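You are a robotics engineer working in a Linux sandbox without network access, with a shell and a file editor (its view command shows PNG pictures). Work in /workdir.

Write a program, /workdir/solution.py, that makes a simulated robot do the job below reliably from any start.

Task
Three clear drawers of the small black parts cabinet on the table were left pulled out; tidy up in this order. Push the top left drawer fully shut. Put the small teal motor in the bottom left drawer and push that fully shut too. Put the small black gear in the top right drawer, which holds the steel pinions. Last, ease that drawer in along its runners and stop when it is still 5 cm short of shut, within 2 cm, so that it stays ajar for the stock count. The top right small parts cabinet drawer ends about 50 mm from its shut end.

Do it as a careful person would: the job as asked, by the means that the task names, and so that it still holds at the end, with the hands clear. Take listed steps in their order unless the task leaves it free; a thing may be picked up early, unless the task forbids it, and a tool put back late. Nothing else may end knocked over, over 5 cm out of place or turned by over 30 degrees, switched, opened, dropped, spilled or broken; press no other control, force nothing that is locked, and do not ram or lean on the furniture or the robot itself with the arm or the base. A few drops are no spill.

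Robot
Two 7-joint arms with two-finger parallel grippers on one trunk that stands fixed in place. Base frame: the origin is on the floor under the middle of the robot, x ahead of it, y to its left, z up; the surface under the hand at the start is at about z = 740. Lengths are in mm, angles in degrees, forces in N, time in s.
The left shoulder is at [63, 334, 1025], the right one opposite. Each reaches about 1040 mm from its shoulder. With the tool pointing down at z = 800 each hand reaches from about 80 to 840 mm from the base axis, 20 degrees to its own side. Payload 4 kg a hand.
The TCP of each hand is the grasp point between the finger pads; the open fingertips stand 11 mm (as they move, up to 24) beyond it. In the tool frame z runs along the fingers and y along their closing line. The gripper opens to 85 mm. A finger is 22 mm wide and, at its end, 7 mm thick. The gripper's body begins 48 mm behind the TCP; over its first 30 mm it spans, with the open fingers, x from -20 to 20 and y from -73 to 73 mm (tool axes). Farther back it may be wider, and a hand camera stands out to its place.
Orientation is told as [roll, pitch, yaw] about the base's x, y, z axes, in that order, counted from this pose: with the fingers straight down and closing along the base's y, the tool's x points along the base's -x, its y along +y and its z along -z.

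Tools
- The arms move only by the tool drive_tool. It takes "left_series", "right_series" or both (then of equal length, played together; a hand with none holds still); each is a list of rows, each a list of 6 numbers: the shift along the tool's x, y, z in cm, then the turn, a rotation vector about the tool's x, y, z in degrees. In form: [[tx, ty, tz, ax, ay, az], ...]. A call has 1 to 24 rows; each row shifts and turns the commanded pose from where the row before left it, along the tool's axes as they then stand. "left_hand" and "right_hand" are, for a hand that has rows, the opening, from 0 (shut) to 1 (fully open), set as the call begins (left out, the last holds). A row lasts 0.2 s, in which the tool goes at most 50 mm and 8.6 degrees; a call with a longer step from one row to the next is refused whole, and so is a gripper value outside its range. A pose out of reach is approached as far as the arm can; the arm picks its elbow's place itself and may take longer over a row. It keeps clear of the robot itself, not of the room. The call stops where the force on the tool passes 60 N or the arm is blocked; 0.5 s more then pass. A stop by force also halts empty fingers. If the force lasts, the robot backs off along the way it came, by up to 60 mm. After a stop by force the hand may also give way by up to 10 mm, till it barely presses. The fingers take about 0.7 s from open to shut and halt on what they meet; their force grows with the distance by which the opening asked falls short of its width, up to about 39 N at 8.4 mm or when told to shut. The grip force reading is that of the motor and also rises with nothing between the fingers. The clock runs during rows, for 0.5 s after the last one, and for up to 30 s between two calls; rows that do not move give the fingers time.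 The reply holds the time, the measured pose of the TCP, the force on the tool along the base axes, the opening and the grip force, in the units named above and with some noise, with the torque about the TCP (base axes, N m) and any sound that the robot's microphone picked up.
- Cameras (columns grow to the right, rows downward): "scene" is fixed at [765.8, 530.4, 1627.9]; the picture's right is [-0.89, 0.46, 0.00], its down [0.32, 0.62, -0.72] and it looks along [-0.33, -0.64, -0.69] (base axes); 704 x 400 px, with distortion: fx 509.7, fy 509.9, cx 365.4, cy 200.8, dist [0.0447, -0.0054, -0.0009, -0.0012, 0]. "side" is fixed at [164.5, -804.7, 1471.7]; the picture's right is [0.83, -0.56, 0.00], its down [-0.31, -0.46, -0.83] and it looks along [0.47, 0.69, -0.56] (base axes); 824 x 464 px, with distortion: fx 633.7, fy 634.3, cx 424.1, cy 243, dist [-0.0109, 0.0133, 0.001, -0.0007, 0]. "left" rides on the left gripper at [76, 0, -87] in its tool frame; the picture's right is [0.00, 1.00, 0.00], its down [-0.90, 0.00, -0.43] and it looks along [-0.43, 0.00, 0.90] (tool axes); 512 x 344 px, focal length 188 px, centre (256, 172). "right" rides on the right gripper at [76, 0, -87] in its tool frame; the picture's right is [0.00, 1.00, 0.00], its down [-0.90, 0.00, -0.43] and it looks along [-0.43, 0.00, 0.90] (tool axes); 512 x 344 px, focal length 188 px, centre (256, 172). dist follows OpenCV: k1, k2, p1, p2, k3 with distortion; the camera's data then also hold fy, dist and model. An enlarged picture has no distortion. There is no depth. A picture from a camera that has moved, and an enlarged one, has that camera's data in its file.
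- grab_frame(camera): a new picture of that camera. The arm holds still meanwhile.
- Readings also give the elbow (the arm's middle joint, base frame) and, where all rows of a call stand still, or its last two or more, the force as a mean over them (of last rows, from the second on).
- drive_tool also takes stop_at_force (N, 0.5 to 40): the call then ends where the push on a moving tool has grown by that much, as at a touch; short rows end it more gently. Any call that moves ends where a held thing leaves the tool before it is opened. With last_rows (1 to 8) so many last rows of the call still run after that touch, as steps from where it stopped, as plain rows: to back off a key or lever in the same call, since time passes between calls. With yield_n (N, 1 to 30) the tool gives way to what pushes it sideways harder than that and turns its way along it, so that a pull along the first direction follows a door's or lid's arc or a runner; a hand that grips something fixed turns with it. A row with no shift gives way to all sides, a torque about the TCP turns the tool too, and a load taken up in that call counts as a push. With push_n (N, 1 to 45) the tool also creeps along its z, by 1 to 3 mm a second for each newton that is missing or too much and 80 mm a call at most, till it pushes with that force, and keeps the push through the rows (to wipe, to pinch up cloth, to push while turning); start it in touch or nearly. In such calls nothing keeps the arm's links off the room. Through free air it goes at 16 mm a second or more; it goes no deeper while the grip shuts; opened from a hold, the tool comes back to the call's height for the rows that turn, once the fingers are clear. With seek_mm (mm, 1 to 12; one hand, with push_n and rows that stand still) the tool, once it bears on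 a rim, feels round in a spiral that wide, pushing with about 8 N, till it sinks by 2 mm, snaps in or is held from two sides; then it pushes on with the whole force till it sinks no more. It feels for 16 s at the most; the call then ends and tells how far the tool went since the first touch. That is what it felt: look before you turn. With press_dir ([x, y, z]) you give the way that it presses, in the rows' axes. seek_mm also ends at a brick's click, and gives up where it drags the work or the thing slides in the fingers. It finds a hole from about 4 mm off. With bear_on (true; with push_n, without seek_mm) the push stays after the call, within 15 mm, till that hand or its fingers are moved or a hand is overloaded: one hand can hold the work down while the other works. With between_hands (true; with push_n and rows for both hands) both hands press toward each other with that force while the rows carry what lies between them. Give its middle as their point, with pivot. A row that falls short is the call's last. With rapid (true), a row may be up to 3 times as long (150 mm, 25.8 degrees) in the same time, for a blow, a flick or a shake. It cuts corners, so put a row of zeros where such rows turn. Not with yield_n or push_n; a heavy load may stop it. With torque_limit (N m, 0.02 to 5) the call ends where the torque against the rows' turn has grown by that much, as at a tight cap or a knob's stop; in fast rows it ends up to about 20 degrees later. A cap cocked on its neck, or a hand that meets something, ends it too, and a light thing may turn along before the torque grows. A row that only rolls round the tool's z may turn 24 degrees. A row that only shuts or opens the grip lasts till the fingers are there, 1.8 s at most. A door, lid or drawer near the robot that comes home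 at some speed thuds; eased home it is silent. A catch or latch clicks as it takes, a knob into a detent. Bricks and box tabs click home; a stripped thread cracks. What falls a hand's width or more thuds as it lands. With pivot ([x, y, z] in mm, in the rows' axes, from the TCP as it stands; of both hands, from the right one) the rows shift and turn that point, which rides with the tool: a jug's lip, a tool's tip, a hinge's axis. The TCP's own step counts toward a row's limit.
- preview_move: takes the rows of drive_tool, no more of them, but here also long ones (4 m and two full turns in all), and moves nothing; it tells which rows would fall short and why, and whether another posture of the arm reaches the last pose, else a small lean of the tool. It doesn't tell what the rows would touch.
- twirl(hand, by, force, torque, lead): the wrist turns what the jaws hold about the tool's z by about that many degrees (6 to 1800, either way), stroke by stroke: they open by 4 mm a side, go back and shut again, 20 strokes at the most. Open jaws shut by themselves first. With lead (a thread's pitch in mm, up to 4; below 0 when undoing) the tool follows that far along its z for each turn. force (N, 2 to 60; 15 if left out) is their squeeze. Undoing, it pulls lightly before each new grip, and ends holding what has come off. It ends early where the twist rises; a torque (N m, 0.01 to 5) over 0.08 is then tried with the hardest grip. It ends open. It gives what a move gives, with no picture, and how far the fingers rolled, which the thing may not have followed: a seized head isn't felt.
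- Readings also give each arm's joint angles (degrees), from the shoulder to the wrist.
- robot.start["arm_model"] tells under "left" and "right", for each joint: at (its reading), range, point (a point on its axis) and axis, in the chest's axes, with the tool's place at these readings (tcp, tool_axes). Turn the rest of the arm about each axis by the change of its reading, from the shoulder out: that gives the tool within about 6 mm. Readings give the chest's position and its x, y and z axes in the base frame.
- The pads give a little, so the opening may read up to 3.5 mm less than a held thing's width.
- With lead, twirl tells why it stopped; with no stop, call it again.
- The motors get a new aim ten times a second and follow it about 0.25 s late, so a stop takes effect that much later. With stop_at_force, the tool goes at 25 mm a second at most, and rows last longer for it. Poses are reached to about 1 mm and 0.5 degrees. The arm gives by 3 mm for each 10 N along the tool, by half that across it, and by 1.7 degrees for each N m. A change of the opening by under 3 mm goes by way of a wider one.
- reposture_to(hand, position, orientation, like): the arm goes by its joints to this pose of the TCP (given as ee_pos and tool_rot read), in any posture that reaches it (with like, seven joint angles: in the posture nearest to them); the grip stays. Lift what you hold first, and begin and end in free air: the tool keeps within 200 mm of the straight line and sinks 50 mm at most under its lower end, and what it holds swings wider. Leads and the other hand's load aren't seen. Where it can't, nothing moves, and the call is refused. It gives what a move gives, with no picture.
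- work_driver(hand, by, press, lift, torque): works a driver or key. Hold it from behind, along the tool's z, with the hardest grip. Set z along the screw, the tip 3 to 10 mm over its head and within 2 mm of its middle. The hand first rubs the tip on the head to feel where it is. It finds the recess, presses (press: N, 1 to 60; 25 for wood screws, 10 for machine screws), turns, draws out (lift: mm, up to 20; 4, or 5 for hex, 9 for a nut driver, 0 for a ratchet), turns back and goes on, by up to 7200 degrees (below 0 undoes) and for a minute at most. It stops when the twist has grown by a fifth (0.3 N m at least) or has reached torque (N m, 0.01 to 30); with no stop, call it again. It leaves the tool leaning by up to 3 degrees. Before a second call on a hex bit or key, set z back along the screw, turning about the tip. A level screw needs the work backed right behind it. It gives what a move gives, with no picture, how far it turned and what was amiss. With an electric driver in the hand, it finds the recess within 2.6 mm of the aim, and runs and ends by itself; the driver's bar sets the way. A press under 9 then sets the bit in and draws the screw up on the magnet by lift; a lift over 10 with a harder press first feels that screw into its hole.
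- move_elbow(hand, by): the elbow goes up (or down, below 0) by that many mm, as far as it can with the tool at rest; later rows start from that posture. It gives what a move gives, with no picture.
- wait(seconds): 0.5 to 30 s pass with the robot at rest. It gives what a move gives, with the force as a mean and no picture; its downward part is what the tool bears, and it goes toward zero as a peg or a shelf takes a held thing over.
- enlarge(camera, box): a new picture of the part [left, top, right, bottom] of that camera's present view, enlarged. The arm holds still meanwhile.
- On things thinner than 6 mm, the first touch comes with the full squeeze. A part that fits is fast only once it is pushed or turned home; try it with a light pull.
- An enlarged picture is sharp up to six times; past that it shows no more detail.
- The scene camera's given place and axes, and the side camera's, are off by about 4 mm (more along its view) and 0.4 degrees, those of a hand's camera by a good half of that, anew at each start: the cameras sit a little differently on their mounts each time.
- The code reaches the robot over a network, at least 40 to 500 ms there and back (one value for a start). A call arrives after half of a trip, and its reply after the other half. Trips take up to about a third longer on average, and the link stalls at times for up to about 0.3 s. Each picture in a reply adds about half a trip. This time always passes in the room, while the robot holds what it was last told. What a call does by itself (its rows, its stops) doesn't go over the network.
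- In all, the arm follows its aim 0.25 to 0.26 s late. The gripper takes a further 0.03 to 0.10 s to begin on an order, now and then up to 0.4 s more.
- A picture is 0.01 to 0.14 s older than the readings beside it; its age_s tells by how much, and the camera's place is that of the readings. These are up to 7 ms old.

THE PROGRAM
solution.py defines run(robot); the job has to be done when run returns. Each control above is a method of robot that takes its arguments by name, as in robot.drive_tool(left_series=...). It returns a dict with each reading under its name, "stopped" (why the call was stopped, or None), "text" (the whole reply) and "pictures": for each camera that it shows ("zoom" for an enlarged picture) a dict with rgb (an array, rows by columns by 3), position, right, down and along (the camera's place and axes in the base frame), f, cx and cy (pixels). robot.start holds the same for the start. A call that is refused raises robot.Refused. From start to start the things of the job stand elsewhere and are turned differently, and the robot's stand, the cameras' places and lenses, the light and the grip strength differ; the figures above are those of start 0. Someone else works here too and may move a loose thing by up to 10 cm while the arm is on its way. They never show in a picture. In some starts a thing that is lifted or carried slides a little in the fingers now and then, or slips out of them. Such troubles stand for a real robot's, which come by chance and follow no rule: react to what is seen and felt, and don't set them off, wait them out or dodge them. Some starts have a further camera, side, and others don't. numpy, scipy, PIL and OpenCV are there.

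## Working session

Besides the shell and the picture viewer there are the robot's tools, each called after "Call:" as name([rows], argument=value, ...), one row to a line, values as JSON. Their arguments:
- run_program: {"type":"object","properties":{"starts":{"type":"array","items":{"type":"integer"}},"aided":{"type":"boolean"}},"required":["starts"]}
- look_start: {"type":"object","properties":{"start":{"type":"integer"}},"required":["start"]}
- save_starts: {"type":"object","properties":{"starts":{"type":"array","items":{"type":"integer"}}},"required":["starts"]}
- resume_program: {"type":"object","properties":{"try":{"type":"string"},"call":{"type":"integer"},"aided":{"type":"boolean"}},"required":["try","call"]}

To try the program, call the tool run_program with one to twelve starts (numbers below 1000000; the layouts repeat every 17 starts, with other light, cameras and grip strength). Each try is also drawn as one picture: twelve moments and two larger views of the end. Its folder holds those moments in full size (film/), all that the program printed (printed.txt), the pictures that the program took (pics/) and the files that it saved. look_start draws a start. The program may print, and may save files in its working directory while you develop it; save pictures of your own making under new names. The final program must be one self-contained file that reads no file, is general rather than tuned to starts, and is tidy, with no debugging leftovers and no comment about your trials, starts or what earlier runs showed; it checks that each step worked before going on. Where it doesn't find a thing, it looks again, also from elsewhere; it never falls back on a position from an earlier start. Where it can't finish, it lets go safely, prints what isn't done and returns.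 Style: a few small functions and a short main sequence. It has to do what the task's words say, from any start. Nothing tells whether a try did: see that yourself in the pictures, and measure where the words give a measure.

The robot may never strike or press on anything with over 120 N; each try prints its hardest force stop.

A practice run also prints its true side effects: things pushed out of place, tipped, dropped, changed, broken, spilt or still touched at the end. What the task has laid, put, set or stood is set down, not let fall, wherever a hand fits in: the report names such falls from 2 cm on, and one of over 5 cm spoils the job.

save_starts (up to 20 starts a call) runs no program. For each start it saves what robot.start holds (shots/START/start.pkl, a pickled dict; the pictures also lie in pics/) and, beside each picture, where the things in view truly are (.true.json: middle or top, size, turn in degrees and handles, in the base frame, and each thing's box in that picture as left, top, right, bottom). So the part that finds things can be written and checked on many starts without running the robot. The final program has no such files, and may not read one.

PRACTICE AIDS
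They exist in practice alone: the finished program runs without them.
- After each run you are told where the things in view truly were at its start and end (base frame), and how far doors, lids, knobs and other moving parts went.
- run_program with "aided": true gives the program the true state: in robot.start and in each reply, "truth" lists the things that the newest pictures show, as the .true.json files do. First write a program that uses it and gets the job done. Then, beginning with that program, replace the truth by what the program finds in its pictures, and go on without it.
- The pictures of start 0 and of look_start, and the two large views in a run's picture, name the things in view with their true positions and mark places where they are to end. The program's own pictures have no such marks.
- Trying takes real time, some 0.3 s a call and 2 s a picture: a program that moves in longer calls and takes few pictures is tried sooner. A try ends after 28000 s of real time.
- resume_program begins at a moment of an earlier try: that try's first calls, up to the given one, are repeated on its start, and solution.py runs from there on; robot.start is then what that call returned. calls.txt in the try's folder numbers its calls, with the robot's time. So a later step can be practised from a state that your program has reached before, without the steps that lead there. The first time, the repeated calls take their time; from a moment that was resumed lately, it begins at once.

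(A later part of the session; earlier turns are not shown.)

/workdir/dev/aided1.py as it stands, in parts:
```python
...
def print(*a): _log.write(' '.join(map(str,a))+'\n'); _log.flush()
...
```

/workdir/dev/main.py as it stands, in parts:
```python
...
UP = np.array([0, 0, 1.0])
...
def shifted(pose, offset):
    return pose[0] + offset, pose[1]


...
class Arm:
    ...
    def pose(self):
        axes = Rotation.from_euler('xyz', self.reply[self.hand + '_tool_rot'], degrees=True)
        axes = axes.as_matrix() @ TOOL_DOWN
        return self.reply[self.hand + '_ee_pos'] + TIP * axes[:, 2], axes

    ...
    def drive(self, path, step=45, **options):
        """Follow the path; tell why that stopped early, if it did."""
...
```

```bash
cd /workdir && cat dev/main.py
```

```text
"""Tidy the small parts cabinet: stow the motor and the gear, shut two drawers, leave one ajar.

Lengths are in mm and angles in degrees. A pose is the point between the fingertips with the
tool's axes. The cabinet's frame starts on the table under the middle of its front, with x into
the cabinet and y to the left.
"""
from collections import namedtuple
from functools import partial
from itertools import combinations, product, starmap

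import cv2
import numpy as np
from scipy.spatial.transform import Rotation

UP = np.array([0, 0, 1.0])
TABLE = 740
CLEAR = 1130  # fingertips this high pass over everything on and beside the table
TIP, WRIST = 23, 332.5  # from the TCP to the fingertips, and from those back to the wrist
OPEN = 85
TOOL_DOWN = np.diag([-1.0, 1, -1])
HAND_CAMERA = {'position': np.array([76, 0, -87.0]), 'right': np.array([0, 1.0, 0]),
               'down': np.array([-0.902, 0, -0.431]), 'along': np.array([-0.431, 0, 0.902])}

Drawer = namedtuple('Drawer', 'name y floor')
TOP_LEFT, TOP_RIGHT = Drawer('top left', 57, 166.5), Drawer('top right', -57, 166.5)
BOTTOM_LEFT = Drawer('bottom left', 57, 11.5)
PULLED_OUT = (TOP_LEFT, BOTTOM_LEFT, TOP_RIGHT)
LEFT_SHUT = (Drawer('middle left', 57, 89), Drawer('middle right', -57, 89),
             Drawer('bottom right', -57, 11.5))
CABINET_TOP, CABINET_DEPTH = 238, 150
LABEL_UP, LIP_UP, LIP_OUT = 48.5, 34.5, 17  # over a drawer's floor, and before its front
AJAR = 50

# shade: weights of red, green and blue that make it darker than what it lies on; faintest: the
# least clarity at which it counts as seen; low, short: how far over its foot and short of its
# middle the pads' lowest corners grip it
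Thing = namedtuple('Thing', 'name length width height shade faintest low short')
MOTOR = Thing('motor', 58, 36, 32, (2.5, 0, -2.5), 0.24, 14, 2)
GEAR = Thing('gear', 38, 38, 13, (1, 0, 0), 0.5, 3, 10)
Sighting = namedtuple('Sighting', 'foot yaw clarity picture')


class Setback(Exception):
    """A step did not work; the text tells why."""


# ---------------------------------------------------------------- geometry

def turn(yaw):
    return Rotation.from_rotvec(np.multiply.outer(yaw, UP), degrees=True).as_matrix()


def aim(yaw, tilt, spin=0):
    """Tool axes with the camera on top and the fingers leaning from straight down toward yaw."""
    lean = Rotation.from_euler('y', -tilt, degrees=True).as_matrix()
    return turn(yaw) @ lean @ TOOL_DOWN @ turn(180 + spin)


def shifted(pose, offset):
    return pose[0] + offset, pose[1]


def overhead(pose):
    return shifted(pose, max(CLEAR - pose[0][2], 0) * UP)


def apart(a, b):
    return np.linalg.norm(np.subtract(a, b))


def grid(xs, ys, z):
    return np.stack(np.broadcast_arrays(np.asarray(xs, float)[:, None], ys, z), -1)


class Cabinet:
    def __init__(self, origin, yaw, openings=None):
        self.origin, self.yaw, self.openings = origin, yaw, openings

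    def at(self, x, y, z):
        return self.origin + turn(self.yaw) @ [x, y, z]


# ---------------------------------------------------------------- reading pictures

def project(picture, points):
    offset = points - picture['position']
    depth = np.maximum(offset @ picture['along'], 1)
    x, y = offset @ picture['right'] / depth, offset @ picture['down'] / depth
    k1, k2, *_ = picture.get('dist', (0, 0))
    r = np.minimum(x * x + y * y, 1)
    scale = picture['f'] * (1 + k1 * r + k2 * r * r)
    return picture['cx'] + scale * x, picture['cy'] + scale * y


def sample(picture, image, points):
    """The image's values at these points of the room; NaN outside the picture."""
    u, v = (np.float32(a).reshape(len(a), -1) for a in project(picture, points))
    values = cv2.remap(image, u, v, cv2.INTER_LINEAR, borderValue=(np.nan,) * 3)
    return values.reshape(points.shape[:-1] + image.shape[2:])


def colours(picture):
    """Logarithms, so that differences don't depend on the light or the camera's colour cast."""
    return np.log(np.float32(picture['rgb']) + 10)


def brightness(picture):
    return colours(picture).mean(2)


def disc(size):
    return cv2.getStructuringElement(cv2.MORPH_ELLIPSE, (max(int(size) | 1, 3),) * 2)


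def best_of(score, centre, *steps):
    """The best point of a grid round centre."""
    tries = centre + np.stack(np.meshgrid(*steps), -1).reshape(-1, len(steps))
    scores = np.concatenate([score(part) for part in np.array_split(tries, len(tries) // 9999 + 1)])
    return tries[scores.argmax()]


def peaks(scores, points, count, spacing):
    """The highest-scoring points, as indices, no two of them nearer than spacing."""
    scores = np.nan_to_num(scores, nan=-1)
    for _ in range(count):
        index = np.unravel_index(scores.argmax(), scores.shape)
        if scores[index] <= 0:
            return
        yield index
        scores[np.linalg.norm(points - points[index], axis=-1) < spacing] = -1


def outline_score(contrast):
    """Contrasts along four sides to one score, which needs every side to show."""
    sides = np.nan_to_num(contrast).mean(-1)
    return (sides.mean(-1) + sides.min(-1)) / 2


def mount_error(picture):
    """How far a hand camera sits off its given place, in its own axes, by the open finger pads."""
    edges = [  # from, to, toward the lighter side, toward the darker side; in the tool's frame
        ((11, 42.5, -24), (11, 42.5, 7), (0, 1, 0), (-1, 0, 0)),
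        ((11, 43.5, -26), (11, 48.5, -26), (0, 0, 1), (-1, 0, 0)),
        ((11, 49.5, -24), (11, 49.5, -4), (0, -1, 0), (0, 1, 0)),
        ((-11, 42.5, -22), (-11, 42.5, 5), (-1.5, 0, 0), (1.5, 0, 0)),
        ((-6, 42.5, 11), (6, 42.5, 11), (0, -1, 0), (0, 1, 0))]
    probes = np.array([[(np.linspace(a, b, 8) + 0.7 * np.array(side)) * [1, finger, 1]
                        for side in sides] for a, b, *sides in edges for finger in (1, -1)])
    grey = np.float32(picture['rgb']).mean(2)

    def score(errors):
        seen = sample({**picture, **HAND_CAMERA}, grey, probes - errors[:, None, None, None])
        contrast = (seen[:, :, 0] - seen[:, :, 1]).mean(-1)
        return (np.clip(contrast, -15, 25) + contrast / 10).mean(-1)

    error = best_of(score, 0, *[np.arange(-12, 12.1)] * 3)
    error = best_of(score, error, *[np.arange(-1.5, 1.6, 0.25)] * 3)
    return [HAND_CAMERA[axis] @ error for axis in ('right', 'down', 'along')]


def dark_top_score(picture, points):
    """How well the cabinet's dark top, centred on each point of a 5 mm grid, fits the picture."""
    plan = np.nan_to_num(sample(picture, brightness(picture), points), nan=1e4)
    score = 0
    for axis, strip, half in ((0, (41, 3), 15), (1, (3, 25), 24)):
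        mean = cv2.blur(plan, strip)
        mean[mean > 7] = np.nan
        for side in (1, -1):
            contrast = np.roll(mean, side * (half + 2), axis) - np.roll(mean, side * (half - 2), axis)
            score += np.nan_to_num(np.clip(contrast, -0.3, 0.5))
    return score


def cabinet_guesses(pictures):
    yaws = np.arange(-70, 71, 5)
    plan = grid(np.arange(400, 1300, 5), np.arange(-900, 900, 5), TABLE + CABINET_TOP)
    tops = np.array([plan @ turn(yaw).T for yaw in yaws])
    scores = np.array([sum(dark_top_score(p, top) for p in pictures) for top in tops])
    return [Cabinet(tops[i] - turn(yaws[i[0]]) @ [CABINET_DEPTH / 2, 0, CABINET_TOP], yaws[i[0]])
            for i in peaks(scores, tops, 3, 100)]


def label_scores(picture, image, middles, yaw, band):
    """How much brighter than its surroundings a drawer's label would be at each of the middles."""
    def border(grow):
        sides = [np.linspace((0, -27, s * (7 + grow)), (0, 27, s * (7 + grow)), 8) for s in (1, -1)]
        ends = [np.linspace((0, s * (31 + grow), -4), (0, s * (31 + grow), 4), 8) for s in (1, -1)]
        return sample(picture, image, middles[..., None, None, :] + (sides + ends) @ turn(yaw).T)
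    return outline_score(border(-band) - border(band))


def read_labels(picture, cabinet):
    """Fit the cabinet and its drawers' openings to the labels; also tell how clearly each shows."""
    pixels_per_mm = picture['f'] / apart(cabinet.origin, picture['position'])
    blank = cv2.morphologyEx(brightness(picture), cv2.MORPH_CLOSE, disc(3.5 * pixels_per_mm))
    for step, band in ((2, 2.2), (0.5, 1)):
        xs, ys, fits = np.arange(-150, 30, step), step * np.arange(-12, 13), []
        for yaw in cabinet.yaw + step * np.arange(-4, 5):
            scores = {d: label_scores(picture, blank, cabinet.origin + grid(
                xs, ys + d.y, d.floor + LABEL_UP) @ turn(yaw).T, yaw, band)
                for d in PULLED_OUT + LEFT_SHUT}
            front = sum(np.maximum(scores[d], 0) for d in LEFT_SHUT) * (abs(xs) <= 12 * step)[:, None]
            total = front + sum(scores[d].max(0) for d in PULLED_OUT)
            i, j = np.unravel_index(total.argmax(), total.shape)
            openings = {d: xs[i] - xs[scores[d][:, j].argmax()] for d in PULLED_OUT}
            clarity = {'front': front[i, j], **{d: scores[d][:, j].max() for d in PULLED_OUT}}
            origin = cabinet.origin + turn(yaw) @ [xs[i], ys[j], 0]
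            fits.append((total[i, j], Cabinet(origin, yaw, openings), clarity))
        _, cabinet, clarity = max(fits, key=lambda fit: fit[0])
    return cabinet, clarity


def has_colour(thing, difference, slack):
    """Whether this is the thing's colour, as a difference from what it lies on."""
    red, green, blue = np.moveaxis(difference, -1, 0)
    if thing == MOTOR:
        return (0.1 - slack < green - red) & (green - red < 0.5) & (blue - green > 0.04 - slack)
    return (green < -0.6 + slack) & (abs(green - red) < 0.2) & (abs(blue - green) < 0.2)


def rim(thing):
    """Points round the thing's foot, as four sides of eight, and a step outward from each."""
    if thing == GEAR:
        outward = turn(np.arange(32) * 360 / 32)[:, :, 0].reshape(4, 8, 3)
        return outward * thing.width / 2, outward
    sides = turn([0, 90, 180, 270])[:, None]
    points = sides[..., 0] + sides[..., 1] * np.linspace(-0.75, 0.75, 8)[:, None]
    outward = sides[..., 0].repeat(8, 1) * [2.2, 1, 1]  # longer at the ends, to span the grey cap
    return points * [thing.length / 2, thing.width / 2, 0], outward


def likeness(picture, image, thing, foot, yaw, slack):
    """From 0 to 1: whether the thing's colour shows there, and doesn't go on as on a larger thing."""
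    top = np.concatenate([rim(thing)[0] * k for k in (0.5, 0.7, 0.85)]).reshape(-1, 3) @ turn(yaw).T
    own = sample(picture, image, foot + top + thing.height * UP)
    own = own[np.argsort(own @ thing.shade)[:len(own) // 2]].mean(0)
    ring = turn(np.arange(0, 360, 3))[:, :2, 0] @ [picture['right'], picture['down']]
    around = sample(picture, image, foot + thing.height / 2 * UP + (thing.length / 2 + 25) * ring)
    ground = np.nanpercentile(around, 70 if thing == GEAR else 50, axis=0)
    sprawl = np.mean((around - (own + ground) / 2) @ thing.shade < 0) if thing == MOTOR else 0
    return has_colour(thing, own - ground, slack) * max(1 - 3 * sprawl, 0)


def spokes(picture, shades, feet):
    """How clearly six spokes show over each of the feet; they mark the gear even on black ground."""
    angles = np.arange(0, 360, 10)
    rings = np.multiply.outer([8, 10, 12], turn(angles)[:, :, 0]) + GEAR.height * UP
    seen = np.nan_to_num(sample(picture, shades, feet[:, None, None] + rings))
    seen -= seen.mean(-1, keepdims=True)
    share = abs((seen * np.exp(6j * np.radians(angles))).mean((1, 2))) / (seen.std((1, 2)) + 0.05)
    return np.maximum(4 * share - 1.05, 0)


def fit_outline(picture, thing, near, span, slack=0.0):
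    """The thing's best fit within span of a point on the surface that it would lie on."""
    pixels_per_mm = picture['f'] / apart(near, picture['position'])
    image = cv2.GaussianBlur(colours(picture), (0, 0), max(0.7 * pixels_per_mm, 0.5))
    shades, (edge, outward) = image @ np.float32(thing.shade), rim(thing)

    def score(tries, band, summary=outline_score):
        feet, axes = tries * [1, 1, 0] + near[2] * UP, turn(tries[:, 2]).swapaxes(1, 2)[:, None]
        points, out = edge @ axes + feet[:, None, None], outward @ axes
        points[..., 2] += thing.height * (np.sum(out * (picture['position'] - points), -1) < 0)
        outside, inside = (sample(picture, shades, points + b * out) for b in (band, -band))
        contrast = summary(np.nan_to_num(np.clip(outside - inside, -0.3, 0.9)))
        return contrast + (spokes(picture, shades, feet) if thing == GEAR else 0)

    wide, fine = np.arange(-span, span + 1, 2.5), np.arange(-3, 3.1, 0.5)
    yaws = [0] if thing == GEAR else np.arange(-90, 90, 7.5)
    fit = best_of(lambda tries: score(tries, 3.5), near * [1, 1, 0], wide, wide, yaws)
    fit = best_of(lambda tries: score(tries, 2, partial(np.mean, axis=(1, 2))), fit, fine, fine, 4 * fine)
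    foot = np.array([*fit[:2], near[2]])
    clarity = score(fit[None], 3)[0] * likeness(picture, image, thing, foot, fit[2], slack)
    return Sighting(foot, fit[2], clarity, picture)


def recognise(picture, thing, near, span=45):
    """A sighting of the thing within span of that point, or None."""
    u, v = project(picture, near)
    if not (0 <= u < picture['rgb'].shape[1] and 0 <= v < picture['rgb'].shape[0]):
        return None
    seen = fit_outline(picture, thing, near, span)
    return seen if seen.clarity > thing.faintest else None


def likely_spots(picture, thing):
    """Places on the table that show a patch of about the thing's size, colour and outline."""
    points = grid(np.arange(150, 1050, 4), np.arange(-800, 800, 4), TABLE)
    plan = sample(picture, colours(picture), points + thing.height / 2 * UP)
    plan = cv2.GaussianBlur(plan, (0, 0), thing.length / 18)
    ring = (turn(np.arange(0, 360, 30)) @ [(thing.length + thing.height + 8) / 8, 0, 0])[:, :2]
    around = np.array([np.roll(plan, step, (0, 1)) for step in ring.round().astype(int)])
    contrast = np.sort(np.nan_to_num((around - plan) @ thing.shade), 0)
    scores = np.minimum(contrast[:6], 0.9).mean(0) * (contrast[4] > 0.2)
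    slack = 0.06  # so few pixels blur the colours
    scores *= has_colour(thing, plan - np.sort(around, 0)[8], slack)
    fits = [fit_outline(picture, thing, points[i], 15, slack)
            for i in peaks(scores, points, 30, thing.length)]
    return [fit.foot for fit in sorted(fits, key=lambda fit: -fit.clarity)[:3] if fit.clarity > 0.05]


def confirmed(one, other):
    """The nearer of two sightings, at the height where their lines of sight meet; or None."""
    def raised(seen, height):
        sight = seen.picture['position'] - seen.foot
        return seen.foot + sight * height / sight[2]

    gaps = {height: apart(raised(one, height), raised(other, height)) for height in range(0, 51, 2)}
    height = 0 if gaps[0] < 15 else min(gaps, key=gaps.get)
    base = apart(one.picture['position'], other.picture['position'])
    if gaps[height] > 15 or base < 150:
        return None
    nearer = min(one, other, key=lambda seen: apart(seen.foot, seen.picture['position']))
< truncated lines 314-393 >
...ped early, if it did."""
        rows, self.parked = self.rows(path, step, 8), False
        for i in range(0, len(rows), 24):
            self.reply = self.robot.drive_tool(**{self.hand + '_series': rows[i:i + 24]}, **options)
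            if self.reply['stopped']:
                break
        return self.reply['stopped']

    def go(self, *path, step=45):
        """Follow a path through free air."""
        stopped = self.drive(path, step)
        if stopped or apart(self.pose()[0], path[-1][0]) > 15:
            raise Setback(f'the {self.hand} hand did not get there ({stopped})')

    def enter(self, pose, step=30):
        """Go where the hand has to come out the same way."""
        self.way_back.insert(0, self.pose())
        self.go(pose, step=step)

    def feel(self, pose, step, force):
        """Creep toward the pose till something touches; tell how far short of it that left the hand."""
        self.way_back.insert(0, self.pose())
        self.drive([pose], step, stop_at_force=force)
        return apart(self.pose()[0], pose[0])

    def grip(self, gap):
        self.reply = self.robot.drive_tool(
            **{self.hand + '_series': [[0] * 6], self.hand + '_hand': min(gap / OPEN, 1)})

    def back_out(self):
        path, self.way_back = self.way_back, []
        if path and self.drive(path[:1], step=12):
            self.drive(path[:1], step=12)
        if path[1:]:
            self.drive(path[1:], step=25)

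    def unwind(self, position):
        """Go there by the joints, into a plain posture; tell whether the arm found a way."""
        try:
            self.reply = self.robot.reposture_to(hand=self.hand, position=position.tolist(),
                                                 orientation=[0, 0, 180], like=[0, 5, 0, 65, 0, 110, 0])
        except self.robot.Refused:
            return False
        return True

    def park(self):
        """Come out and up, open the hand and rest it high up on its own side, looking down."""
        if self.parked:
            return
        self.back_out()
        if self.pose()[0][2] < CLEAR - 20 and self.drive([overhead(self.pose())]):
            self.drive([overhead(self.pose())])
        self.grip(OPEN)
        rest = np.array([380, 370 * self.side, 1250])
        if not self.unwind(rest):
            self.drive([(rest - TIP * UP, aim(0, 0))])
            self.unwind(rest)
        self.parked = True


class Rig:
    def __init__(self, robot):
        self.arms = [Arm(robot, 'left'), Arm(robot, 'right')]
        fixed = [Camera(robot, name) for name in ('scene', 'side') if name in robot.start['pictures']]
        self.cameras = [arm.camera for arm in self.arms] + fixed

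    def park(self):
        for arm in self.arms:
            arm.park()

    def nearest(self, point):
        return sorted(self.arms, key=lambda arm: apart(arm.shoulder, point))

    def look_out(self, x, y, z, inward, tilt):
        """Hold both hands high over the table, each on its own side."""
        for arm in self.arms:
            arm.drive([(np.array([x, y * arm.side, z]), aim(-inward * arm.side, tilt))])

    def calibrate(self):
        self.park()
        for arm in self.arms:
            arm.camera.error = np.array(mount_error(arm.camera.picture()))

    def close_up(self, views, point, radius):
        """An enlarged picture from the first of these arms and poses that is in reach."""
        for arm, pose in views:
            if arm.reaches([overhead(pose), pose]):
                arm.go(overhead(pose), pose)
                picture = arm.camera.close_up(point, radius)
                arm.park()
                return picture
        raise Setback('no hand gets a view of the cabinet')


# ---------------------------------------------------------------- looking

def inspect(rig, cabinet):
    """The cabinet's place and its drawers' openings, as seen from right in front of it."""
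    for back, high in ((350, 350), (375, 330), (330, 380)):
        views = [(arm, aim(cabinet.yaw + 14 * side, 35, -90 * side))
                 for arm in rig.nearest(cabinet.origin) for side in (-arm.side, arm.side)]
        views = [(arm, (cabinet.at(-back, 0, high) - axes @ [76, 0, -110], axes)) for arm, axes in views]
        seen, clarity = read_labels(rig.close_up(views, cabinet.at(-60, 0, 150), 145), cabinet)
        if min(clarity.values()) > 0.12:
            return seen
    raise Setback("the drawers' labels can't be made out")


def find_cabinet(rig):
    for lookout in ((500, 330, 1270, 15, 55), (450, 250, 1270, -10, 60), (400, 200, 1270, 25, 70)):
        rig.look_out(*lookout)
        pictures = [camera.picture() for camera in rig.cameras]
        for guess, (camera, picture) in product(cabinet_guesses(pictures), zip(rig.cameras, pictures)):
            _, clarity = read_labels(camera.close_up(guess.at(-50, 0, 140), 180, picture), guess)
            if min(clarity[TOP_LEFT], clarity[TOP_RIGHT]) > 0.17:
                rig.park()
                return inspect(rig, guess)
    raise Setback("the cabinet can't be found")


def find(rig, thing, trail):
    """Where the thing lies, as two viewpoints agree; it may have fallen near the trail's points."""
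    sightings = []
    for lookout in (None, (560, 370, 1170, 0, 0), (520, 220, 1270, 10, 25),
                    (480, 480, 1170, -10, 0), (520, 200, 1220, 35, 15)):
        if lookout:
            rig.look_out(*lookout)
        for arm in rig.arms:
            picture = arm.camera.picture()
            spots = likely_spots(picture, thing)
            for spot in [seen.foot for seen in sightings] + list(trail):
                if all(apart(spot, other) > 25 for other in spots):
                    spots.append(spot)
            sightings += filter(None, (recognise(arm.camera.close_up(spot, 85, picture), thing, spot)
                                       for spot in spots))
        if sure := list(filter(None, starmap(confirmed, combinations(sightings, 2)))):
            rig.park()
            return max(sure, key=lambda seen: seen.clarity)
    raise Setback(f"the {thing.name} can't be found")


def look_into(rig, cabinet, drawer):
    tip = cabinet.at(-150, drawer.y, CABINET_TOP + 70)
    views = [(arm, (tip, aim(cabinet.yaw, tilt))) for tilt in (30, 42, 55) for arm in rig.nearest(tip)]
    return rig.close_up(views, cabinet.at(-50, drawer.y, drawer.floor), 80)


# ---------------------------------------------------------------- doing

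def push_once(rig, cabinet, drawer, goal):
    """Push on the drawer's lip with shut fingers; tell whether its catch clicked."""
    y = drawer.y + (12 if drawer == TOP_LEFT else 0)  # keeps the hand off the open drawer beside it
    z, now = drawer.floor + LIP_UP, cabinet.openings[drawer]
    leans = ((0, 55), (0, 50), (0, 62), (-20, 55), (20, 55))
    for arm, (yaw, tilt) in product(rig.nearest(cabinet.at(0, y, z)), leans):
        def at(opening, above=0):
            return cabinet.at(-LIP_OUT - opening, y, z + above), aim(cabinet.yaw + yaw, tilt)
        if arm.reaches([overhead(at(190)), at(now + 30, 60), at(now + 15), at(goal - 6)]):
            break
    else:
        raise Setback(f'no hand reaches the {drawer.name} drawer')
    arm.grip(0)
    arm.go(overhead(at(190)))
    arm.enter(at(now + 30, 60), step=45)
    arm.enter(at(now + 15), step=20)
    if arm.feel(at(min(goal + 10, now)), step=5, force=6) < 5:
        arm.feel(at(goal or -6), step=1.5, force=6)
    clicked = 'click' in str(arm.reply.get('heard'))
    if clicked and not goal:
        inward = turn(cabinet.yaw)[:, 0]
        cabinet.origin = cabinet.origin + inward * np.clip((arm.pose()[0] - at(0)[0]) @ inward, -6, 6)
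    arm.way_back = [at(goal + 25), at(goal + 60, 30), overhead(at(190))]
    arm.park()
    return clicked


def push(rig, cabinet, drawer, goal):
    """Push the drawer in till it is seen to be open by goal."""
    for _ in range(3):
        clicked = push_once(rig, cabinet, drawer, goal)
        cabinet.openings = inspect(rig, cabinet).openings
        left = cabinet.openings[drawer] - goal
        if left < (8 if goal or clicked else 2):
            break
    if not -17 < left < (17 if goal else 8):
        raise Setback(f'the {drawer.name} drawer is open by {left + goal:.0f} mm')


def holding_pose(foot, thing, axes):
    """The pose at which the hand holds a thing that lies at foot."""
    corners = foot + thing.low * UP - thing.short * np.cross(UP, axes[:, 1])
    return corners + 11 * axes[:, 0], axes


def way_in(cabinet, drawer, thing, spot, tilt):
    """The poses that take a thing into a drawer: abreast, before, over and in it, and on its floor."""
    x, y, yaw, spin = spot
    axes = aim(cabinet.yaw + yaw, tilt, spin)
    down = holding_pose(cabinet.at(x, drawer.y + y, drawer.floor), thing, axes)
    slant = turn(cabinet.yaw) @ [-0.36 if x > -45 else 0, 0, 1]  # clears the cabinet's front
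    over = shifted(down, slant * (94 - thing.low))
    before = shifted(over, turn(cabinet.yaw + yaw) @ [-170, 0, 0])
    abreast = cabinet.at(-390, drawer.y + 40, 110), aim(cabinet.yaw + yaw, 15, spin)
    return [abreast, before, over, shifted(down, slant * 35), down]


def choose_spot(picture, cabinet, drawer, thing, attempt):
    """Where in the drawer the thing goes, with the hand's yaw and spin that fit in there."""
    if thing == MOTOR:
        return -cabinet.openings[drawer] / 2 - 1, -3, -18, 0
    x, y = free_spot(picture, cabinet, drawer, aside=13 - 3 * (attempt % 4))
    return x, y, 0.75 * y, 1.3 * y


def plan_grasp(rig, cabinet, drawer, thing, seen, spot, attempt):
    """An arm, the tool's axes for the grasp, and the way into the drawer, all in reach."""
    for flatter, tilt, arm in product((8, 16, 30), range(28 if thing == MOTOR else 24, 47, 3),
                                      rig.nearest(seen.foot)):
        path = way_in(cabinet, drawer, thing, spot, tilt)
        toward = np.degrees(np.arctan2(*(seen.foot - arm.shoulder)[1::-1]))
        if thing == MOTOR:
            along = toward + (seen.yaw - toward + 90) % 180 - 90
            azimuths = np.roll([along, along + 180], attempt // 3)
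        else:
            azimuths = toward + np.roll([0, 30, -30, 60, -60, 90, -90], -attempt)
            azimuths = sorted(azimuths, key=lambda azimuth: clutter(seen, azimuth) // 0.12)
        for axes in (aim(azimuth, max(tilt - flatter, 3)) for azimuth in azimuths):
            grasp = holding_pose(seen.foot, thing, axes)
            for route in (path, path[1:]):
                if arm.reaches([shifted(grasp, 220 * UP), grasp, shifted(grasp, 80 * UP), *route]):
                    return arm, axes, route
    raise Setback(f'no hand reaches the {thing.name}')


def holds(arm, thing):
    return thing.width - 8 < arm.gap() < thing.width + 8


def pick(arm, thing, seen, axes, attempt):
    """Take the thing, looking again on the way down; return the pose at which it was gripped."""
    def grasp():
        return holding_pose(seen.foot, thing, axes)

    def look_again(tolerance):
        again = recognise(arm.camera.close_up(seen.foot + 10 * UP, 70), thing, seen.foot, span=25)
        if not again or apart(again.foot, seen.foot) > tolerance:
            raise Setback(f'the {thing.name} is not where it was')
        return again

    arm.go(shifted(grasp(), 220 * UP))
    arm.grip(56)
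    arm.go(shifted(grasp(), 75 * UP))
    seen = look_again(25)
    if thing == MOTOR:
        heading = np.degrees(np.arctan2(-axes[0, 1], axes[1, 1]))
        axes = turn((seen.yaw - heading + 90) % 180 - 90) @ axes
    arm.go(shifted(grasp(), 55 * UP), step=15)
    ledge = 16 if thing == GEAR and attempt > 2 else 0  # blocked from every side, it lies on something
    if arm.feel(grasp(), step=4, force=5) > thing.height / 3 + ledge:
        raise Setback(f'something is in the way beside the {thing.name}')
    look_again(thing.length / 4.5)
    arm.grip(0)
    if not holds(arm, thing):
        arm.grip(56)
        raise Setback(f'the fingers missed the {thing.name}')
    return arm.pose()


def set_down(arm, thing, pose, slack):
    """Lower the thing till it or the hand touches, and let go if that is low enough."""
    if arm.feel(pose, step=2, force=2.5) > slack or not holds(arm, thing):
        raise Setback(f'the {thing.name} did not get down')
    arm.grip(arm.gap() + 7)
    arm.back_out()


def carry(arm, thing, gripped, path):
    """Take the held thing into the drawer, or failing that back to where it lay."""
    *approach, over, inside, down = path
    lifted, arm.way_back = shifted(gripped, 80 * UP), []
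    try:
        arm.go(lifted, step=20)
        if not holds(arm, thing):
            raise Setback(f'the {thing.name} slipped out')
        arm.go(*approach, step=30)
        arm.enter(over)
        arm.enter(inside, step=12)
        set_down(arm, thing, down, slack=27)
    except (Setback, arm.robot.Refused):
        arm.back_out()
        if holds(arm, thing):
            arm.drive([lifted, shifted(gripped, 25 * UP)], step=20)
            set_down(arm, thing, gripped, slack=np.inf)
        raise


def put(rig, cabinet, thing, drawer):
    """Bring the thing into the drawer, starting over till it is seen lying there."""
    middle = cabinet.at(-cabinet.openings[drawer] / 2, drawer.y, drawer.floor)
    trail, why = [], None
    for attempt in range(9):
        picture = look_into(rig, cabinet, drawer)
        if recognise(picture, thing, middle):
            return
        if attempt == 8:
            raise Setback(f'the {thing.name} is not in the {drawer.name} drawer ({why})')
        seen, spot = find(rig, thing, trail), choose_spot(picture, cabinet, drawer, thing, attempt)
        arm, axes, path = plan_grasp(rig, cabinet, drawer, thing, seen, spot, attempt)
        try:
            gripped = pick(arm, thing, seen, axes, attempt)
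            trail = np.linspace(path[0][0], path[-1][0], 5) * [1, 1, 0] + TABLE * UP
            carry(arm, thing, gripped, path)
        except Setback as setback:
            why = setback
        arm.park()


def run(robot):
    rig = Rig(robot)
    steps = [('shut the top left drawer', push, TOP_LEFT, 0),
             ('put the motor in the bottom left drawer', put, MOTOR, BOTTOM_LEFT),
             ('shut the bottom left drawer', push, BOTTOM_LEFT, 0),
             ('put the gear in the top right drawer', put, GEAR, TOP_RIGHT),
             ('leave the top right drawer ajar', push, TOP_RIGHT, AJAR)]
    try:
        rig.calibrate()
        cabinet = find_cabinet(rig)
        while steps:
            _, action, *arguments = steps[0]
            action(rig, cabinet, *arguments)
            steps.pop(0)
        print(f'Done; the top right drawer is open by {cabinet.openings[TOP_RIGHT]:.0f} mm.')
    except (Setback, robot.Refused) as reason:
        print(f'Stopped: {reason}. Not done:', '; '.join(step[0] for step in steps))
        try:
            rig.park()
        except robot.Refused as refusal:
            print(f'The hands stay where they are: {refusal}')
```

```bash
cd /workdir && sed -n 310,397p dev/main.py; cat dev/harness.py; cat dev/inject2.py; cat summ.sh
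```

```text
    base = apart(one.picture['position'], other.picture['position'])
    if gaps[height] > 15 or base < 150:
        return None
    nearer = min(one, other, key=lambda seen: apart(seen.foot, seen.picture['position']))
    return nearer._replace(foot=raised(nearer, height), clarity=one.clarity + other.clarity + base / 1000)


def clutter(seen, azimuth):
    """How much there is to see where the open fingers would come down on either side."""
    patch = grid(np.arange(-16, 17, 2), np.r_[-74:-33:2, 34:75:2], 0) @ turn(azimuth).T + seen.foot
    return np.nanstd(sample(seen.picture, brightness(seen.picture), patch))


def free_spot(picture, cabinet, drawer, aside):
    """Of the places in the drawer that the hand fits into, the one farthest from the parts there."""
    xs, ys = np.arange(-100, 20), np.arange(-70, 71)
    plan = grid(xs, ys + drawer.y, drawer.floor + 10) @ turn(cabinet.yaw).T + cabinet.origin
    floor = cv2.blur(np.nan_to_num(sample(picture, brightness(picture), plan), nan=4), (3, 3))
    dark = np.uint8(cv2.morphologyEx(floor, cv2.MORPH_BLACKHAT, disc(29)) > 0.2)
    parts = cv2.morphologyEx(dark, cv2.MORPH_OPEN, disc(10))
    room = np.minimum(cv2.distanceTransform(1 - parts, cv2.DIST_L2, 5), 27) + abs(ys) / 10
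    room[(xs < -35) | (xs > -16)], room[:, abs(ys) > aside] = -1, -1
    i, j = np.unravel_index(room.argmax(), room.shape)
    return xs[i], ys[j]


# ---------------------------------------------------------------- the robot

class Camera:
    def __init__(self, robot, name):
        self.robot, self.name, self.error = robot, name, np.zeros(3)

    def corrected(self, picture):
        axes = np.array([picture[axis] for axis in ('right', 'down', 'along')])
        return {**picture, 'position': picture['position'] + self.error @ axes}

    def picture(self):
        return self.corrected(self.robot.grab_frame(camera=self.name)['pictures'][self.name])

    def close_up(self, point, radius, picture=None):
        """An enlarged picture of what lies within radius of the point, or else the whole one."""
        picture = picture or self.picture()
        middle, size = np.array(project(picture, point)), picture['rgb'].shape[1::-1]
        half = picture['f'] * radius / max((point - picture['position']) @ picture['along'], 1)
        low, high = np.clip([middle - half, middle + half], 0, size).astype(int)
        if min(high - low) < 16:
            return picture
        reply = self.robot.enlarge(camera=self.name, box=[*low.tolist(), *high.tolist()])
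        return self.corrected(reply['pictures']['zoom'])


class Arm:
    def __init__(self, robot, hand):
        self.robot, self.hand, self.camera = robot, hand, Camera(robot, hand)
        self.side = 1 if hand == 'left' else -1
        self.shoulder = np.add(robot.start['chest position'], [63, 334 * self.side, 0])
        self.reply, self.way_back, self.parked = robot.start, [], False

    def pose(self):
        axes = Rotation.from_euler('xyz', self.reply[self.hand + '_tool_rot'], degrees=True)
        axes = axes.as_matrix() @ TOOL_DOWN
        return self.reply[self.hand + '_ee_pos'] + TIP * axes[:, 2], axes

    def gap(self):
        return self.reply[self.hand + '_finger_gap']

    def rows(self, path, step, twist):
        rows, tcps = [], [(tip - TIP * axes[:, 2], axes) for tip, axes in [self.pose(), *path]]
        for (start, axes), (end, end_axes) in zip(tcps, tcps[1:]):
            spin = Rotation.from_matrix(axes.T @ end_axes).as_rotvec(degrees=True)
            n = int(max(apart(start, end) / step, np.linalg.norm(spin) / twist)) + 1
            for i in range(n):
                now = axes @ Rotation.from_rotvec(spin * i / n, degrees=True).as_matrix()
                rows.append((np.r_[(end - start) @ now / 10, spin] / n).tolist())
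        return rows

    def reaches(self, path):
        if not all(275 < apart(tip - WRIST * axes[:, 2], self.shoulder) < 729 for tip, axes in path):
            return False
        reply = self.robot.preview_move(**{self.hand + '_series': self.rows(path, 1000, 360)})
        return 'every row is in reach' in reply['text']

    def drive(self, path, step=45, **options):
        """Follow the path; tell why that stopped early, if it did."""
        rows, self.parked = self.rows(path, step, 8), False
        for i in range(0, len(rows), 24):
            self.reply = self.robot.drive_tool(**{self.hand + '_series': rows[i:i + 24]}, **options)
            if self.reply['stopped']:


# ---- development harness
import time as _time, pickle as _pickle, traceback as _tb
_log = open('log.txt', 'w'); _T = {}; _last = {}
def _p(*a): _log.write(' '.join(map(str, a)) + '\n'); _log.flush()
def _r(a, n=1): return np.round(np.asarray(a, float), n).tolist()
_NAME = {'motor': 'spare motor', 'gear': 'small spur gear'}
class _Proxy:
    def __init__(s, robot): s._robot = robot; s.start = robot.start; s.Refused = robot.Refused; s.n = 0; s.note(robot.start)
    def note(s, r):
        for t in r.get('truth', []): _T[t['name']] = t
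    def __getattr__(s, name):
        def call(**kw):
            s.n += 1; _last['n'] = s.n
            try: r = getattr(s._robot, name)(**kw)
            except s.Refused as e: _p(f'  #{s.n} REFUSED', name, e); raise
            s.note(r)
            if name == 'preview_move':
                if 'every row is in reach' not in r['text']: _p(f'  #{s.n} preview', r['text'][:200])
            elif name in ('drive_tool', 'reposture_to'):
                h = kw.get('hand') or ('left' if 'left_series' in kw else 'right')
                R = Rotation.from_euler('xyz', r[h + '_tool_rot'], degrees=True).as_matrix() @ TOOL_DOWN
                _p(f"  #{s.n} t={r['time_s']} {h[0]}", 'park' if name[0] == 'r' else ('grip' if h + '_hand' in kw else 'feel' if 'stop_at_force' in kw else 'go'), _r(r[h + '_ee_pos'] + TIP * R[:, 2]), 'gap', r[h + '_finger_gap'],
                   'j', np.round(r[h + '_joint angles']).astype(int).tolist(), 'elb', round(r[h + '_elbow'][2]), (r['stopped'] or '').replace('the force on the tool changed by as much as was asked', 'touch').split(';')[0], r.get('heard') or '')
            return r
        return call
def _wrap(name, show):
    f = globals()[name]
    def g(*a, **k):
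        t = _time.process_time(); r = f(*a, **k); _p(f"{name}[#{_last.get('n')} {_time.process_time() - t:.1f}s]", show(r, *a, **k)); return r
    globals()[name] = g
def _cab(c): return f"{_r(c.origin[:2])} yaw {c.yaw} {c.openings and _r(list(c.openings.values()))}"
def _true(thing): t = _T.get(_NAME[thing.name]); return t and (t['centre'], t['yaw'], t['tilt'])
_wrap('mount_error', lambda r, *a: _r(r))
_wrap('cabinet_guesses', lambda r, *a: [_cab(c) for c in r])
_wrap('read_labels', lambda r, *a: (_cab(r[0]), _r(list(r[1].values()), 2), [_T[n].get('now') for n in (d.name + ' small parts cabinet drawer' for d in PULLED_OUT) if n in _T]))
_rec = open('rec.pkl', 'wb')
def _show_rec(r, p, th, near, span=45):
    _pickle.dump((dict(p), th.name, near, span, _true(th)), _rec); _rec.flush(); f = r or Sighting(near, 0, 0, p)
    return th.name, 'near', _r(near, 0), 'YES' if r else 'no', _r(f.foot), float(f.yaw), round(float(f.clarity), 2), _true(th)
_wrap('recognise', _show_rec)
_wrap('choose_spot', lambda r, *a: _r(r))
_wrap('plan_grasp', lambda r, *a: (r[0].hand, 'az', round(np.degrees(np.arctan2(r[1][1, 2], r[1][0, 2]))), 'lean', round(np.degrees(np.arccos(-r[1][2, 2]))), 'tilt', round(np.degrees(np.arccos(-r[2][0][1][2, 2]))), 'down', _r(r[2][-1][0]), 'legs', len(r[2])))
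_wrap('find', lambda r, rig, th, trail: (_r(r.foot), float(r.yaw), _true(th)))
def _init(self, text): Exception.__init__(self, text); _p('SETBACK', text)
Setback.__init__ = _init
_run = run
def run(robot):
    try: _run(_Proxy(robot))
    except Exception: _p(_tb.format_exc()); raise


# ---- practice only: let go of the gear once on its way over the scale
_done = set(); _carry = carry; _put = put
def put(rig, cabinet, thing, drawer):
    _last['cab'] = cabinet; return _put(rig, cabinet, thing, drawer)
def carry(arm, thing, gripped, path):
    if thing.name in _done or thing == MOTOR: return _carry(arm, thing, gripped, path)
    _done.add(thing.name); cab = _last['cab']
    f = [0.4, 0.55, 0.7, 0.85, 1.0, 1.25][int(abs(arm.robot.start['left_ee_pos'][0]) * 10) % 6]
    a, b, c = path[-5:-2]
    stop = [(a[0] + f * (b[0] - a[0]), b[1])] if f <= 1 else [b, (b[0] + (f - 1) * (c[0] - b[0]), b[1])]
    arm.way_back = []
    arm.go(shifted(gripped, 80 * UP), a, *stop, step=30)
    arm.grip(arm.gap() + 12)
    raise Setback(f'INJECTED {thing.name} {f} at {_r((arm.pose()[0] - cab.origin) @ turn(cab.yaw), 0)}')
#!/bin/bash
for d in runs/$1_start*; do echo "== $d"; grep -h "SETBACK\|REFUSED\|left the tool\|thud\|plan_grasp\|^find\|Traceback" $d/log.txt | grep -v "^SETBACK.*left the tool" | sed -E "s/j \[[^]]*\] elb [0-9]+//; s/'down', \[[^]]*\], //; s/\[#([0-9]+) [0-9.]+s\]/#\1/" | cut -c1-150; done
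```

```bash
cd /workdir && grep -n -B5 -A1 "did not get down" runs/018_start87/log.txt | cut -c1-200 | head -70; sed -n 95,104p runs/018_start87/calls.txt | cut -c1-400
```

```text
86-  #97 t=141.3 r go [339.0, 56.3, 836.7] gap 37.9 j [50, 34, -24, 107, 48, 46, -108] elb 1380  
87-  #98 t=144.7 r go [676.8, -20.6, 853.2] gap 37.5 j [29, 50, -16, 71, 46, 53, -83] elb 1296  
88-  #99 t=146.5 r go [836.8, -77.9, 848.0] gap 37.5 j [21, 68, -20, 31, 42, 65, -57] elb 1183  
89-  #100 t=147.9 r go [839.7, -74.6, 807.6] gap 37.5 j [21, 70, -18, 34, 42, 61, -59] elb 1169  
90-  #101 t=148.9 r feel [838.5, -74.8, 807.9] gap 37.5 j [21, 71, -18, 33, 42, 61, -59] elb 1166 stopped in row 2 (right hand): touch 
91:SETBACK the motor did not get down
92-  #102 t=149.7 r go [839.6, -74.3, 807.9] gap 37.5 j [21, 71, -18, 33, 42, 61, -59] elb 1167  
--
165-  #174 t=230.7 r go [398.6, 18.7, 839.8] gap 38.2 j [46, 33, -18, 105, 43, 45, -104] elb 1376  
166-  #175 t=233.4 r go [678.0, -21.0, 852.3] gap 38.2 j [30, 50, -14, 70, 44, 53, -82] elb 1299  
167-  #176 t=235.1 r go [836.3, -77.4, 848.7] gap 38.2 j [22, 68, -17, 32, 38, 65, -56] elb 1185  
168-  #177 t=236.5 r go [836.8, -74.6, 805.1] gap 38.2 j [22, 70, -15, 35, 39, 60, -59] elb 1170  
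169-  #178 t=237.5 r feel [837.4, -73.8, 804.6] gap 38.2 j [22, 70, -15, 35, 39, 59, -59] elb 1170 stopped in row 2 (right hand): touch 
170:SETBACK the motor did not get down
171-  #179 t=239.1 r go [836.4, -74.7, 805.8] gap 38.2 j [22, 70, -15, 34, 39, 60, -58] elb 1173  
--
210-  #218 t=284.6 r go [399.2, 15.6, 838.3] gap 37.8 j [45, 33, -19, 106, 44, 45, -104] elb 1378  
211-  #219 t=287.3 r go [675.5, -21.8, 849.7] gap 37.8 j [30, 50, -14, 71, 45, 52, -83] elb 1298  
212-  #220 t=289.8 r go [836.1, -75.5, 854.0] gap 37.8 j [22, 68, -17, 30, 39, 66, -55] elb 1187  
213-  #221 t=291.4 r go [838.9, -74.9, 807.6] gap 37.8 j [22, 70, -15, 33, 39, 60, -58] elb 1167  
214-  #222 t=292.6 r feel [838.7, -74.9, 807.8] gap 37.8 j [22, 70, -15, 33, 39, 60, -58] elb 1167 stopped in row 3 (right hand): touch 
215:SETBACK the motor did not get down
216-  #223 t=293.4 r go [838.9, -75.0, 807.7] gap 37.8 j [22, 70, -15, 33, 39, 60, -58] elb 1172  
--
255-  #262 t=339.4 r go [402.7, 15.1, 839.9] gap 38.1 j [46, 33, -18, 105, 43, 45, -103] elb 1379  
256-  #263 t=342.2 r go [675.5, -21.8, 850.2] gap 38.1 j [31, 50, -13, 71, 44, 52, -82] elb 1298  
257-  #264 t=344.7 r go [837.3, -76.0, 852.9] gap 38.1 j [22, 68, -16, 30, 38, 66, -55] elb 1184  
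258-  #265 t=346.1 r go [837.7, -75.5, 807.7] gap 37.7 j [22, 70, -17, 34, 41, 60, -59] elb 1168  
259-  #266 t=347.2 r feel [837.2, -74.7, 806.7] gap 37.7 j [22, 70, -17, 35, 41, 60, -59] elb 1171 stopped in row 3 (right hand): touch 
260:SETBACK the motor did not get down
261-  #267 t=348.0 r go [837.6, -75.6, 806.7] gap 37.7 j [22, 70, -17, 34, 41, 60, -59] elb 1166  
--
298-  #304 t=393.6 r go [400.4, 16.9, 836.0] gap 37.9 j [46, 34, -18, 105, 43, 44, -104] elb 1377  
299-  #305 t=396.2 r go [676.7, -21.1, 852.1] gap 37.9 j [30, 50, -14, 70, 44, 52, -82] elb 1296  
300-  #306 t=398.1 r go [837.4, -75.5, 848.1] gap 37.9 j [22, 68, -16, 31, 38, 64, -56] elb 1185  
301-  #307 t=399.6 r go [836.0, -75.4, 807.6] gap 37.9 j [21, 70, -18, 34, 42, 61, -59] elb 1168  
302-  #308 t=400.9 r feel [835.8, -76.3, 802.9] gap 37.9 j [21, 70, -18, 34, 41, 60, -59] elb 1168 stopped in row 4 (right hand): touch 
303:SETBACK the motor did not get down
304-  #309 t=401.8 r go [837.0, -74.8, 808.4] gap 37.9 j [21, 70, -18, 34, 41, 61, -59] elb 1170  
--
341-  #346 t=446.3 r go [397.1, 17.2, 838.7] gap 38.2 j [45, 33, -19, 105, 44, 45, -104] elb 1376  
342-  #347 t=449.0 r go [677.3, -21.0, 848.6] gap 38.2 j [30, 50, -14, 71, 45, 52, -82] elb 1295  
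343-  #348 t=450.9 r go [836.8, -75.8, 852.1] gap 37.6 j [22, 68, -18, 31, 40, 65, -56] elb 1184  
344-  #349 t=452.3 r go [838.6, -76.4, 808.0] gap 37.6 j [22, 70, -17, 34, 40, 60, -58] elb 1169  
345-  #350 t=453.4 r feel [838.3, -76.3, 808.0] gap 37.6 j [22, 70, -17, 34, 40, 60, -59] elb 1169 stopped in row 3 (right hand): touch 
346:SETBACK the motor did not get down
347-  #351 t=454.1 r go [838.4, -76.3, 808.0] gap 37.6 j [22, 70, -17, 34, 40, 60, -58] elb 1168  
--
356-  #361 t=476.0 r go [736.7, -65.8, 1048.7] gap 84.7 j [26, 38, -3, 55, 18, 61, -33] elb 1354  
357-  #364 t=477.1 r go [737.8, -67.6, 1128.9] gap 84.7 j [26, 40, -3, 38, 16, 76, -28] elb 1347  
358-  #365 t=477.9 r grip [738.1, -67.7, 1129.5] gap 84.7 j [26, 40, -3, 38, 16, 76, -29] elb 1345  
359-  #366 t=480.5 r park [380.0, -370.1, 1226.8] gap 84.7 j [-8, 4, 0, 65, 0, 111, 8] elb 1444  
360-recognise[#366 0.1s] ('motor', 'near', [831.0, -70.0, 752.0], 'no', [831.0, -70.0, 751.5], 0.0, 0.0, ([387.0, 22.0, 756.0], 79.0, 0))
361:SETBACK the motor is not in the bottom left drawer (the motor did not get down)
95 138.0 s enlarge
96 139.8 s drive_tool
97 141.3 s drive_tool
98 144.7 s drive_tool
99 146.5 s drive_tool
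100 147.9 s drive_tool
101 148.9 s drive_tool
102 149.7 s drive_tool
103 152.2 s drive_tool
104 157.0 s drive_tool
```

```bash
cd /workdir && cat > dev/probe.py <<'EOF'


def run(robot):
    arm = Arm(robot, 'right')
    def show(tag):
        r = arm.reply
        print(tag, r['time_s'], np.round(arm.pose()[0], 1), 'F', r['right_ft_force'], 'T', r['right_torque'], 'gap', r['right_finger_gap'], r['stopped'])
    show('start')
    for _ in range(4):
        arm.reply = robot.wait(seconds=0.5); show('wait')
    for c in ('right', 'scene'):
        robot.grab_frame(camera=c)
    for _ in range(6):
        p = arm.pose()
        arm.drive([shifted(p, -6 * UP)], 2, stop_at_force=2.5); show('feel')
    for c in ('right', 'scene'):
        robot.grab_frame(camera=c)
EOF
cat dev/main.py dev/probe.py > solution.py
```

```text
(no output)
```

Call:
resume_program(try="018_start87", call=100, aided=true)

```text
start 87: the program ran to its end; ended at 160 s after 14 calls; force stops 0; side effects: spare motor is still touched; parts cabinet drawer5 is still touched; picture: runs/019_start87/film.png
truly, at the start (base frame, mm): top left small parts cabinet drawer middle [870.0, -73.0, 925.0], slid to 80.0 (shut 0.0, open 117.0); spare motor middle [326.0, 60.0, 756.0], turned 83.0 degrees; bottom left small parts cabinet drawer inside top [841.0, -73.0, 752.0], turned -90.0 degrees; bottom left small parts cabinet drawer middle [840.0, -73.0, 770.0], slid to 110.0 (shut 0.0, open 117.0); small spur gear middle [541.0, 120.0, 746.0], turned 85.0 degrees; top right small parts cabinet drawer inside top [841.0, -187.0, 906.0], turned -90.0 degrees; top right small parts cabinet drawer middle [840.0, -187.0, 925.0], slid to 110.0 (shut 0.0, open 117.0); parts scale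 tare button middle [574.0, -205.0, 759.0], slid to -0.0 (shut 0.0, open 2.0)
truly, at the end (base frame, mm): top left small parts cabinet drawer middle [949.0, -73.0, 925.0], slid to 0.6 (shut 0.0, open 117.0); spare motor middle [828.0, -70.0, 803.0], turned 71.0 degrees; bottom left small parts cabinet drawer inside top [841.0, -73.0, 752.0], turned -90.0 degrees; bottom left small parts cabinet drawer middle [840.0, -73.0, 770.0], slid to 110.0 (shut 0.0, open 117.0); small spur gear middle [541.0, 120.0, 746.0], turned 85.0 degrees; top right small parts cabinet drawer inside top [841.0, -187.0, 906.0], turned -90.0 degrees; top right small parts cabinet drawer middle [840.0, -187.0, 925.0], slid to 110.0 (shut 0.0, open 117.0); lock nut middle [908.0, -48.0, 831.0], turned -42.0 degrees; bearing bush middle [905.0, -70.0, 910.0], turned -134.0 degrees; bearing bush middle [904.0, -43.0, 910.0], turned -159.0 degrees; pinion gear middle [828.0, -155.0, 912.0], turned 85.0 degrees; middle left small parts cabinet drawer middle [950.0, -73.0, 847.0], slid to 0.0 (shut 0.0, open 117.0); pinion gear middle [798.0, -157.0, 912.0], turned 115.0 degrees; pinion gear middle [855.0, -160.0, 912.0], turned -178.0 degrees; bearing bush middle [932.0, -73.0, 910.0], turned 162.0 degrees; shaft collar middle [904.0, -184.0, 832.0], turned -103.0 degrees
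truly, parts that move: top left small parts cabinet drawer slides from 0 (shut) to 117 (open) mm: 80 at the start, -0 to 80 on the way, 0.6 at the end; bottom left small parts cabinet drawer slides from 0 (shut) to 117 (open) mm: 110 at the start, 110 to 110 on the way, 110 at the end; top right small parts cabinet drawer slides from 0 (shut) to 117 (open) mm: 110 at the start, 110 to 110 on the way, 110 at the end; parts scale tare button slides from 0 (shut) to 2 (open) mm: -0 at the start, -0 to -0 on the way, -0 at the end; middle left small parts cabinet drawer slides from 0 (shut) to 117 (open) mm: 0 at the start, 0 to 0 on the way, 0 at the end
start 147.9 [839.6 -74.5 807.8] F [-0.3, 0.3, 1.7] T [-0.02, -0.12, 0.04] gap 37.8 None
wait 148.9 [839.  -74.4 807.7] F [0.0, -1.2, 3.6] T [0.14, -0.14, -0.03] gap 37.8 None
wait 150.0 [839.  -74.4 807.6] F [-1.0, -1.6, 3.7] T [0.22, -0.17, -0.05] gap 37.8 None
wait 151.1 [839.  -74.4 807.6] F [0.5, -1.7, 3.8] T [0.24, -0.14, -0.06] gap 37.8 None
wait 152.1 [839.  -74.4 807.5] F [1.1, -0.8, 3.9] T [0.16, -0.09, -0.07] gap 37.8 None
feel 153.6 [837.7 -74.8 807.9] F [1.0, -0.4, 1.9] T [0.02, 0.07, -0.01] gap 37.8 stopped in row 3 (right hand): the force on the tool changed by as much as was asked; the commanded pose now lies on the row's line, as far along as the tool got
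feel 154.7 [838.9 -74.6 807.8] F [0.2, -0.9, 1.0] T [0.11, -0.14, -0.02] gap 37.8 stopped in row 3 (right hand): the force on the tool changed by as much as was asked; the commanded pose now lies on the row's line, as far along as the tool got
feel 155.9 [839.  -74.4 807.8] F [1.1, -1.0, 1.6] T [0.14, -0.12, -0.06] gap 37.8 stopped in row 3 (right hand): the force on the tool changed by as much as was asked; the commanded pose now lies on the row's line, as far along as the tool got
feel 157.1 [838.6 -74.  807.7] F [1.3, 0.3, 0.7] T [-0.02, 0.05, 0.03] gap 37.8 stopped in row 3 (right hand): the force on the tool changed by as much as was asked; the commanded pose now lies on the row's line, as far along as the tool got
feel 158.3 [838.3 -74.  807.8] F [-0.5, -2.0, 1.7] T [0.11, -0.12, -0.04] gap 37.8 stopped in row 3 (right hand): the force on the tool changed by as much as was asked; the commanded pose now lies on the row's line, as far along as the tool got
feel 159.4 [837.5 -73.9 808.2] F [0.6, -0.4, -0.2] T [0.07, -0.02, 0.01] gap 37.8 stopped in row 3 (right hand): the force on the tool changed by as much as was asked; the commanded pose now lies on the row's line, as far along as the tool got
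```

```bash
cd /workdir && ls runs/019_start87/pics runs/019_start87/film | head -40; grep -rl "drawer5" --include=*.txt --include=*.json . 2>/dev/null | head
```

```text
runs/019_start87/film:
00_0s.png
01_17s.png
02_39s.png
03_51s.png
04_64s.png
05_76s.png
06_91s.png
07_103s.png
08_116s.png
09_132s.png
10_152s.png
11_160s.png

runs/019_start87/pics:
128_right.json
128_right.png
129_scene.json
129_scene.png
136_right.json
136_right.png
137_scene.json
137_scene.png
```

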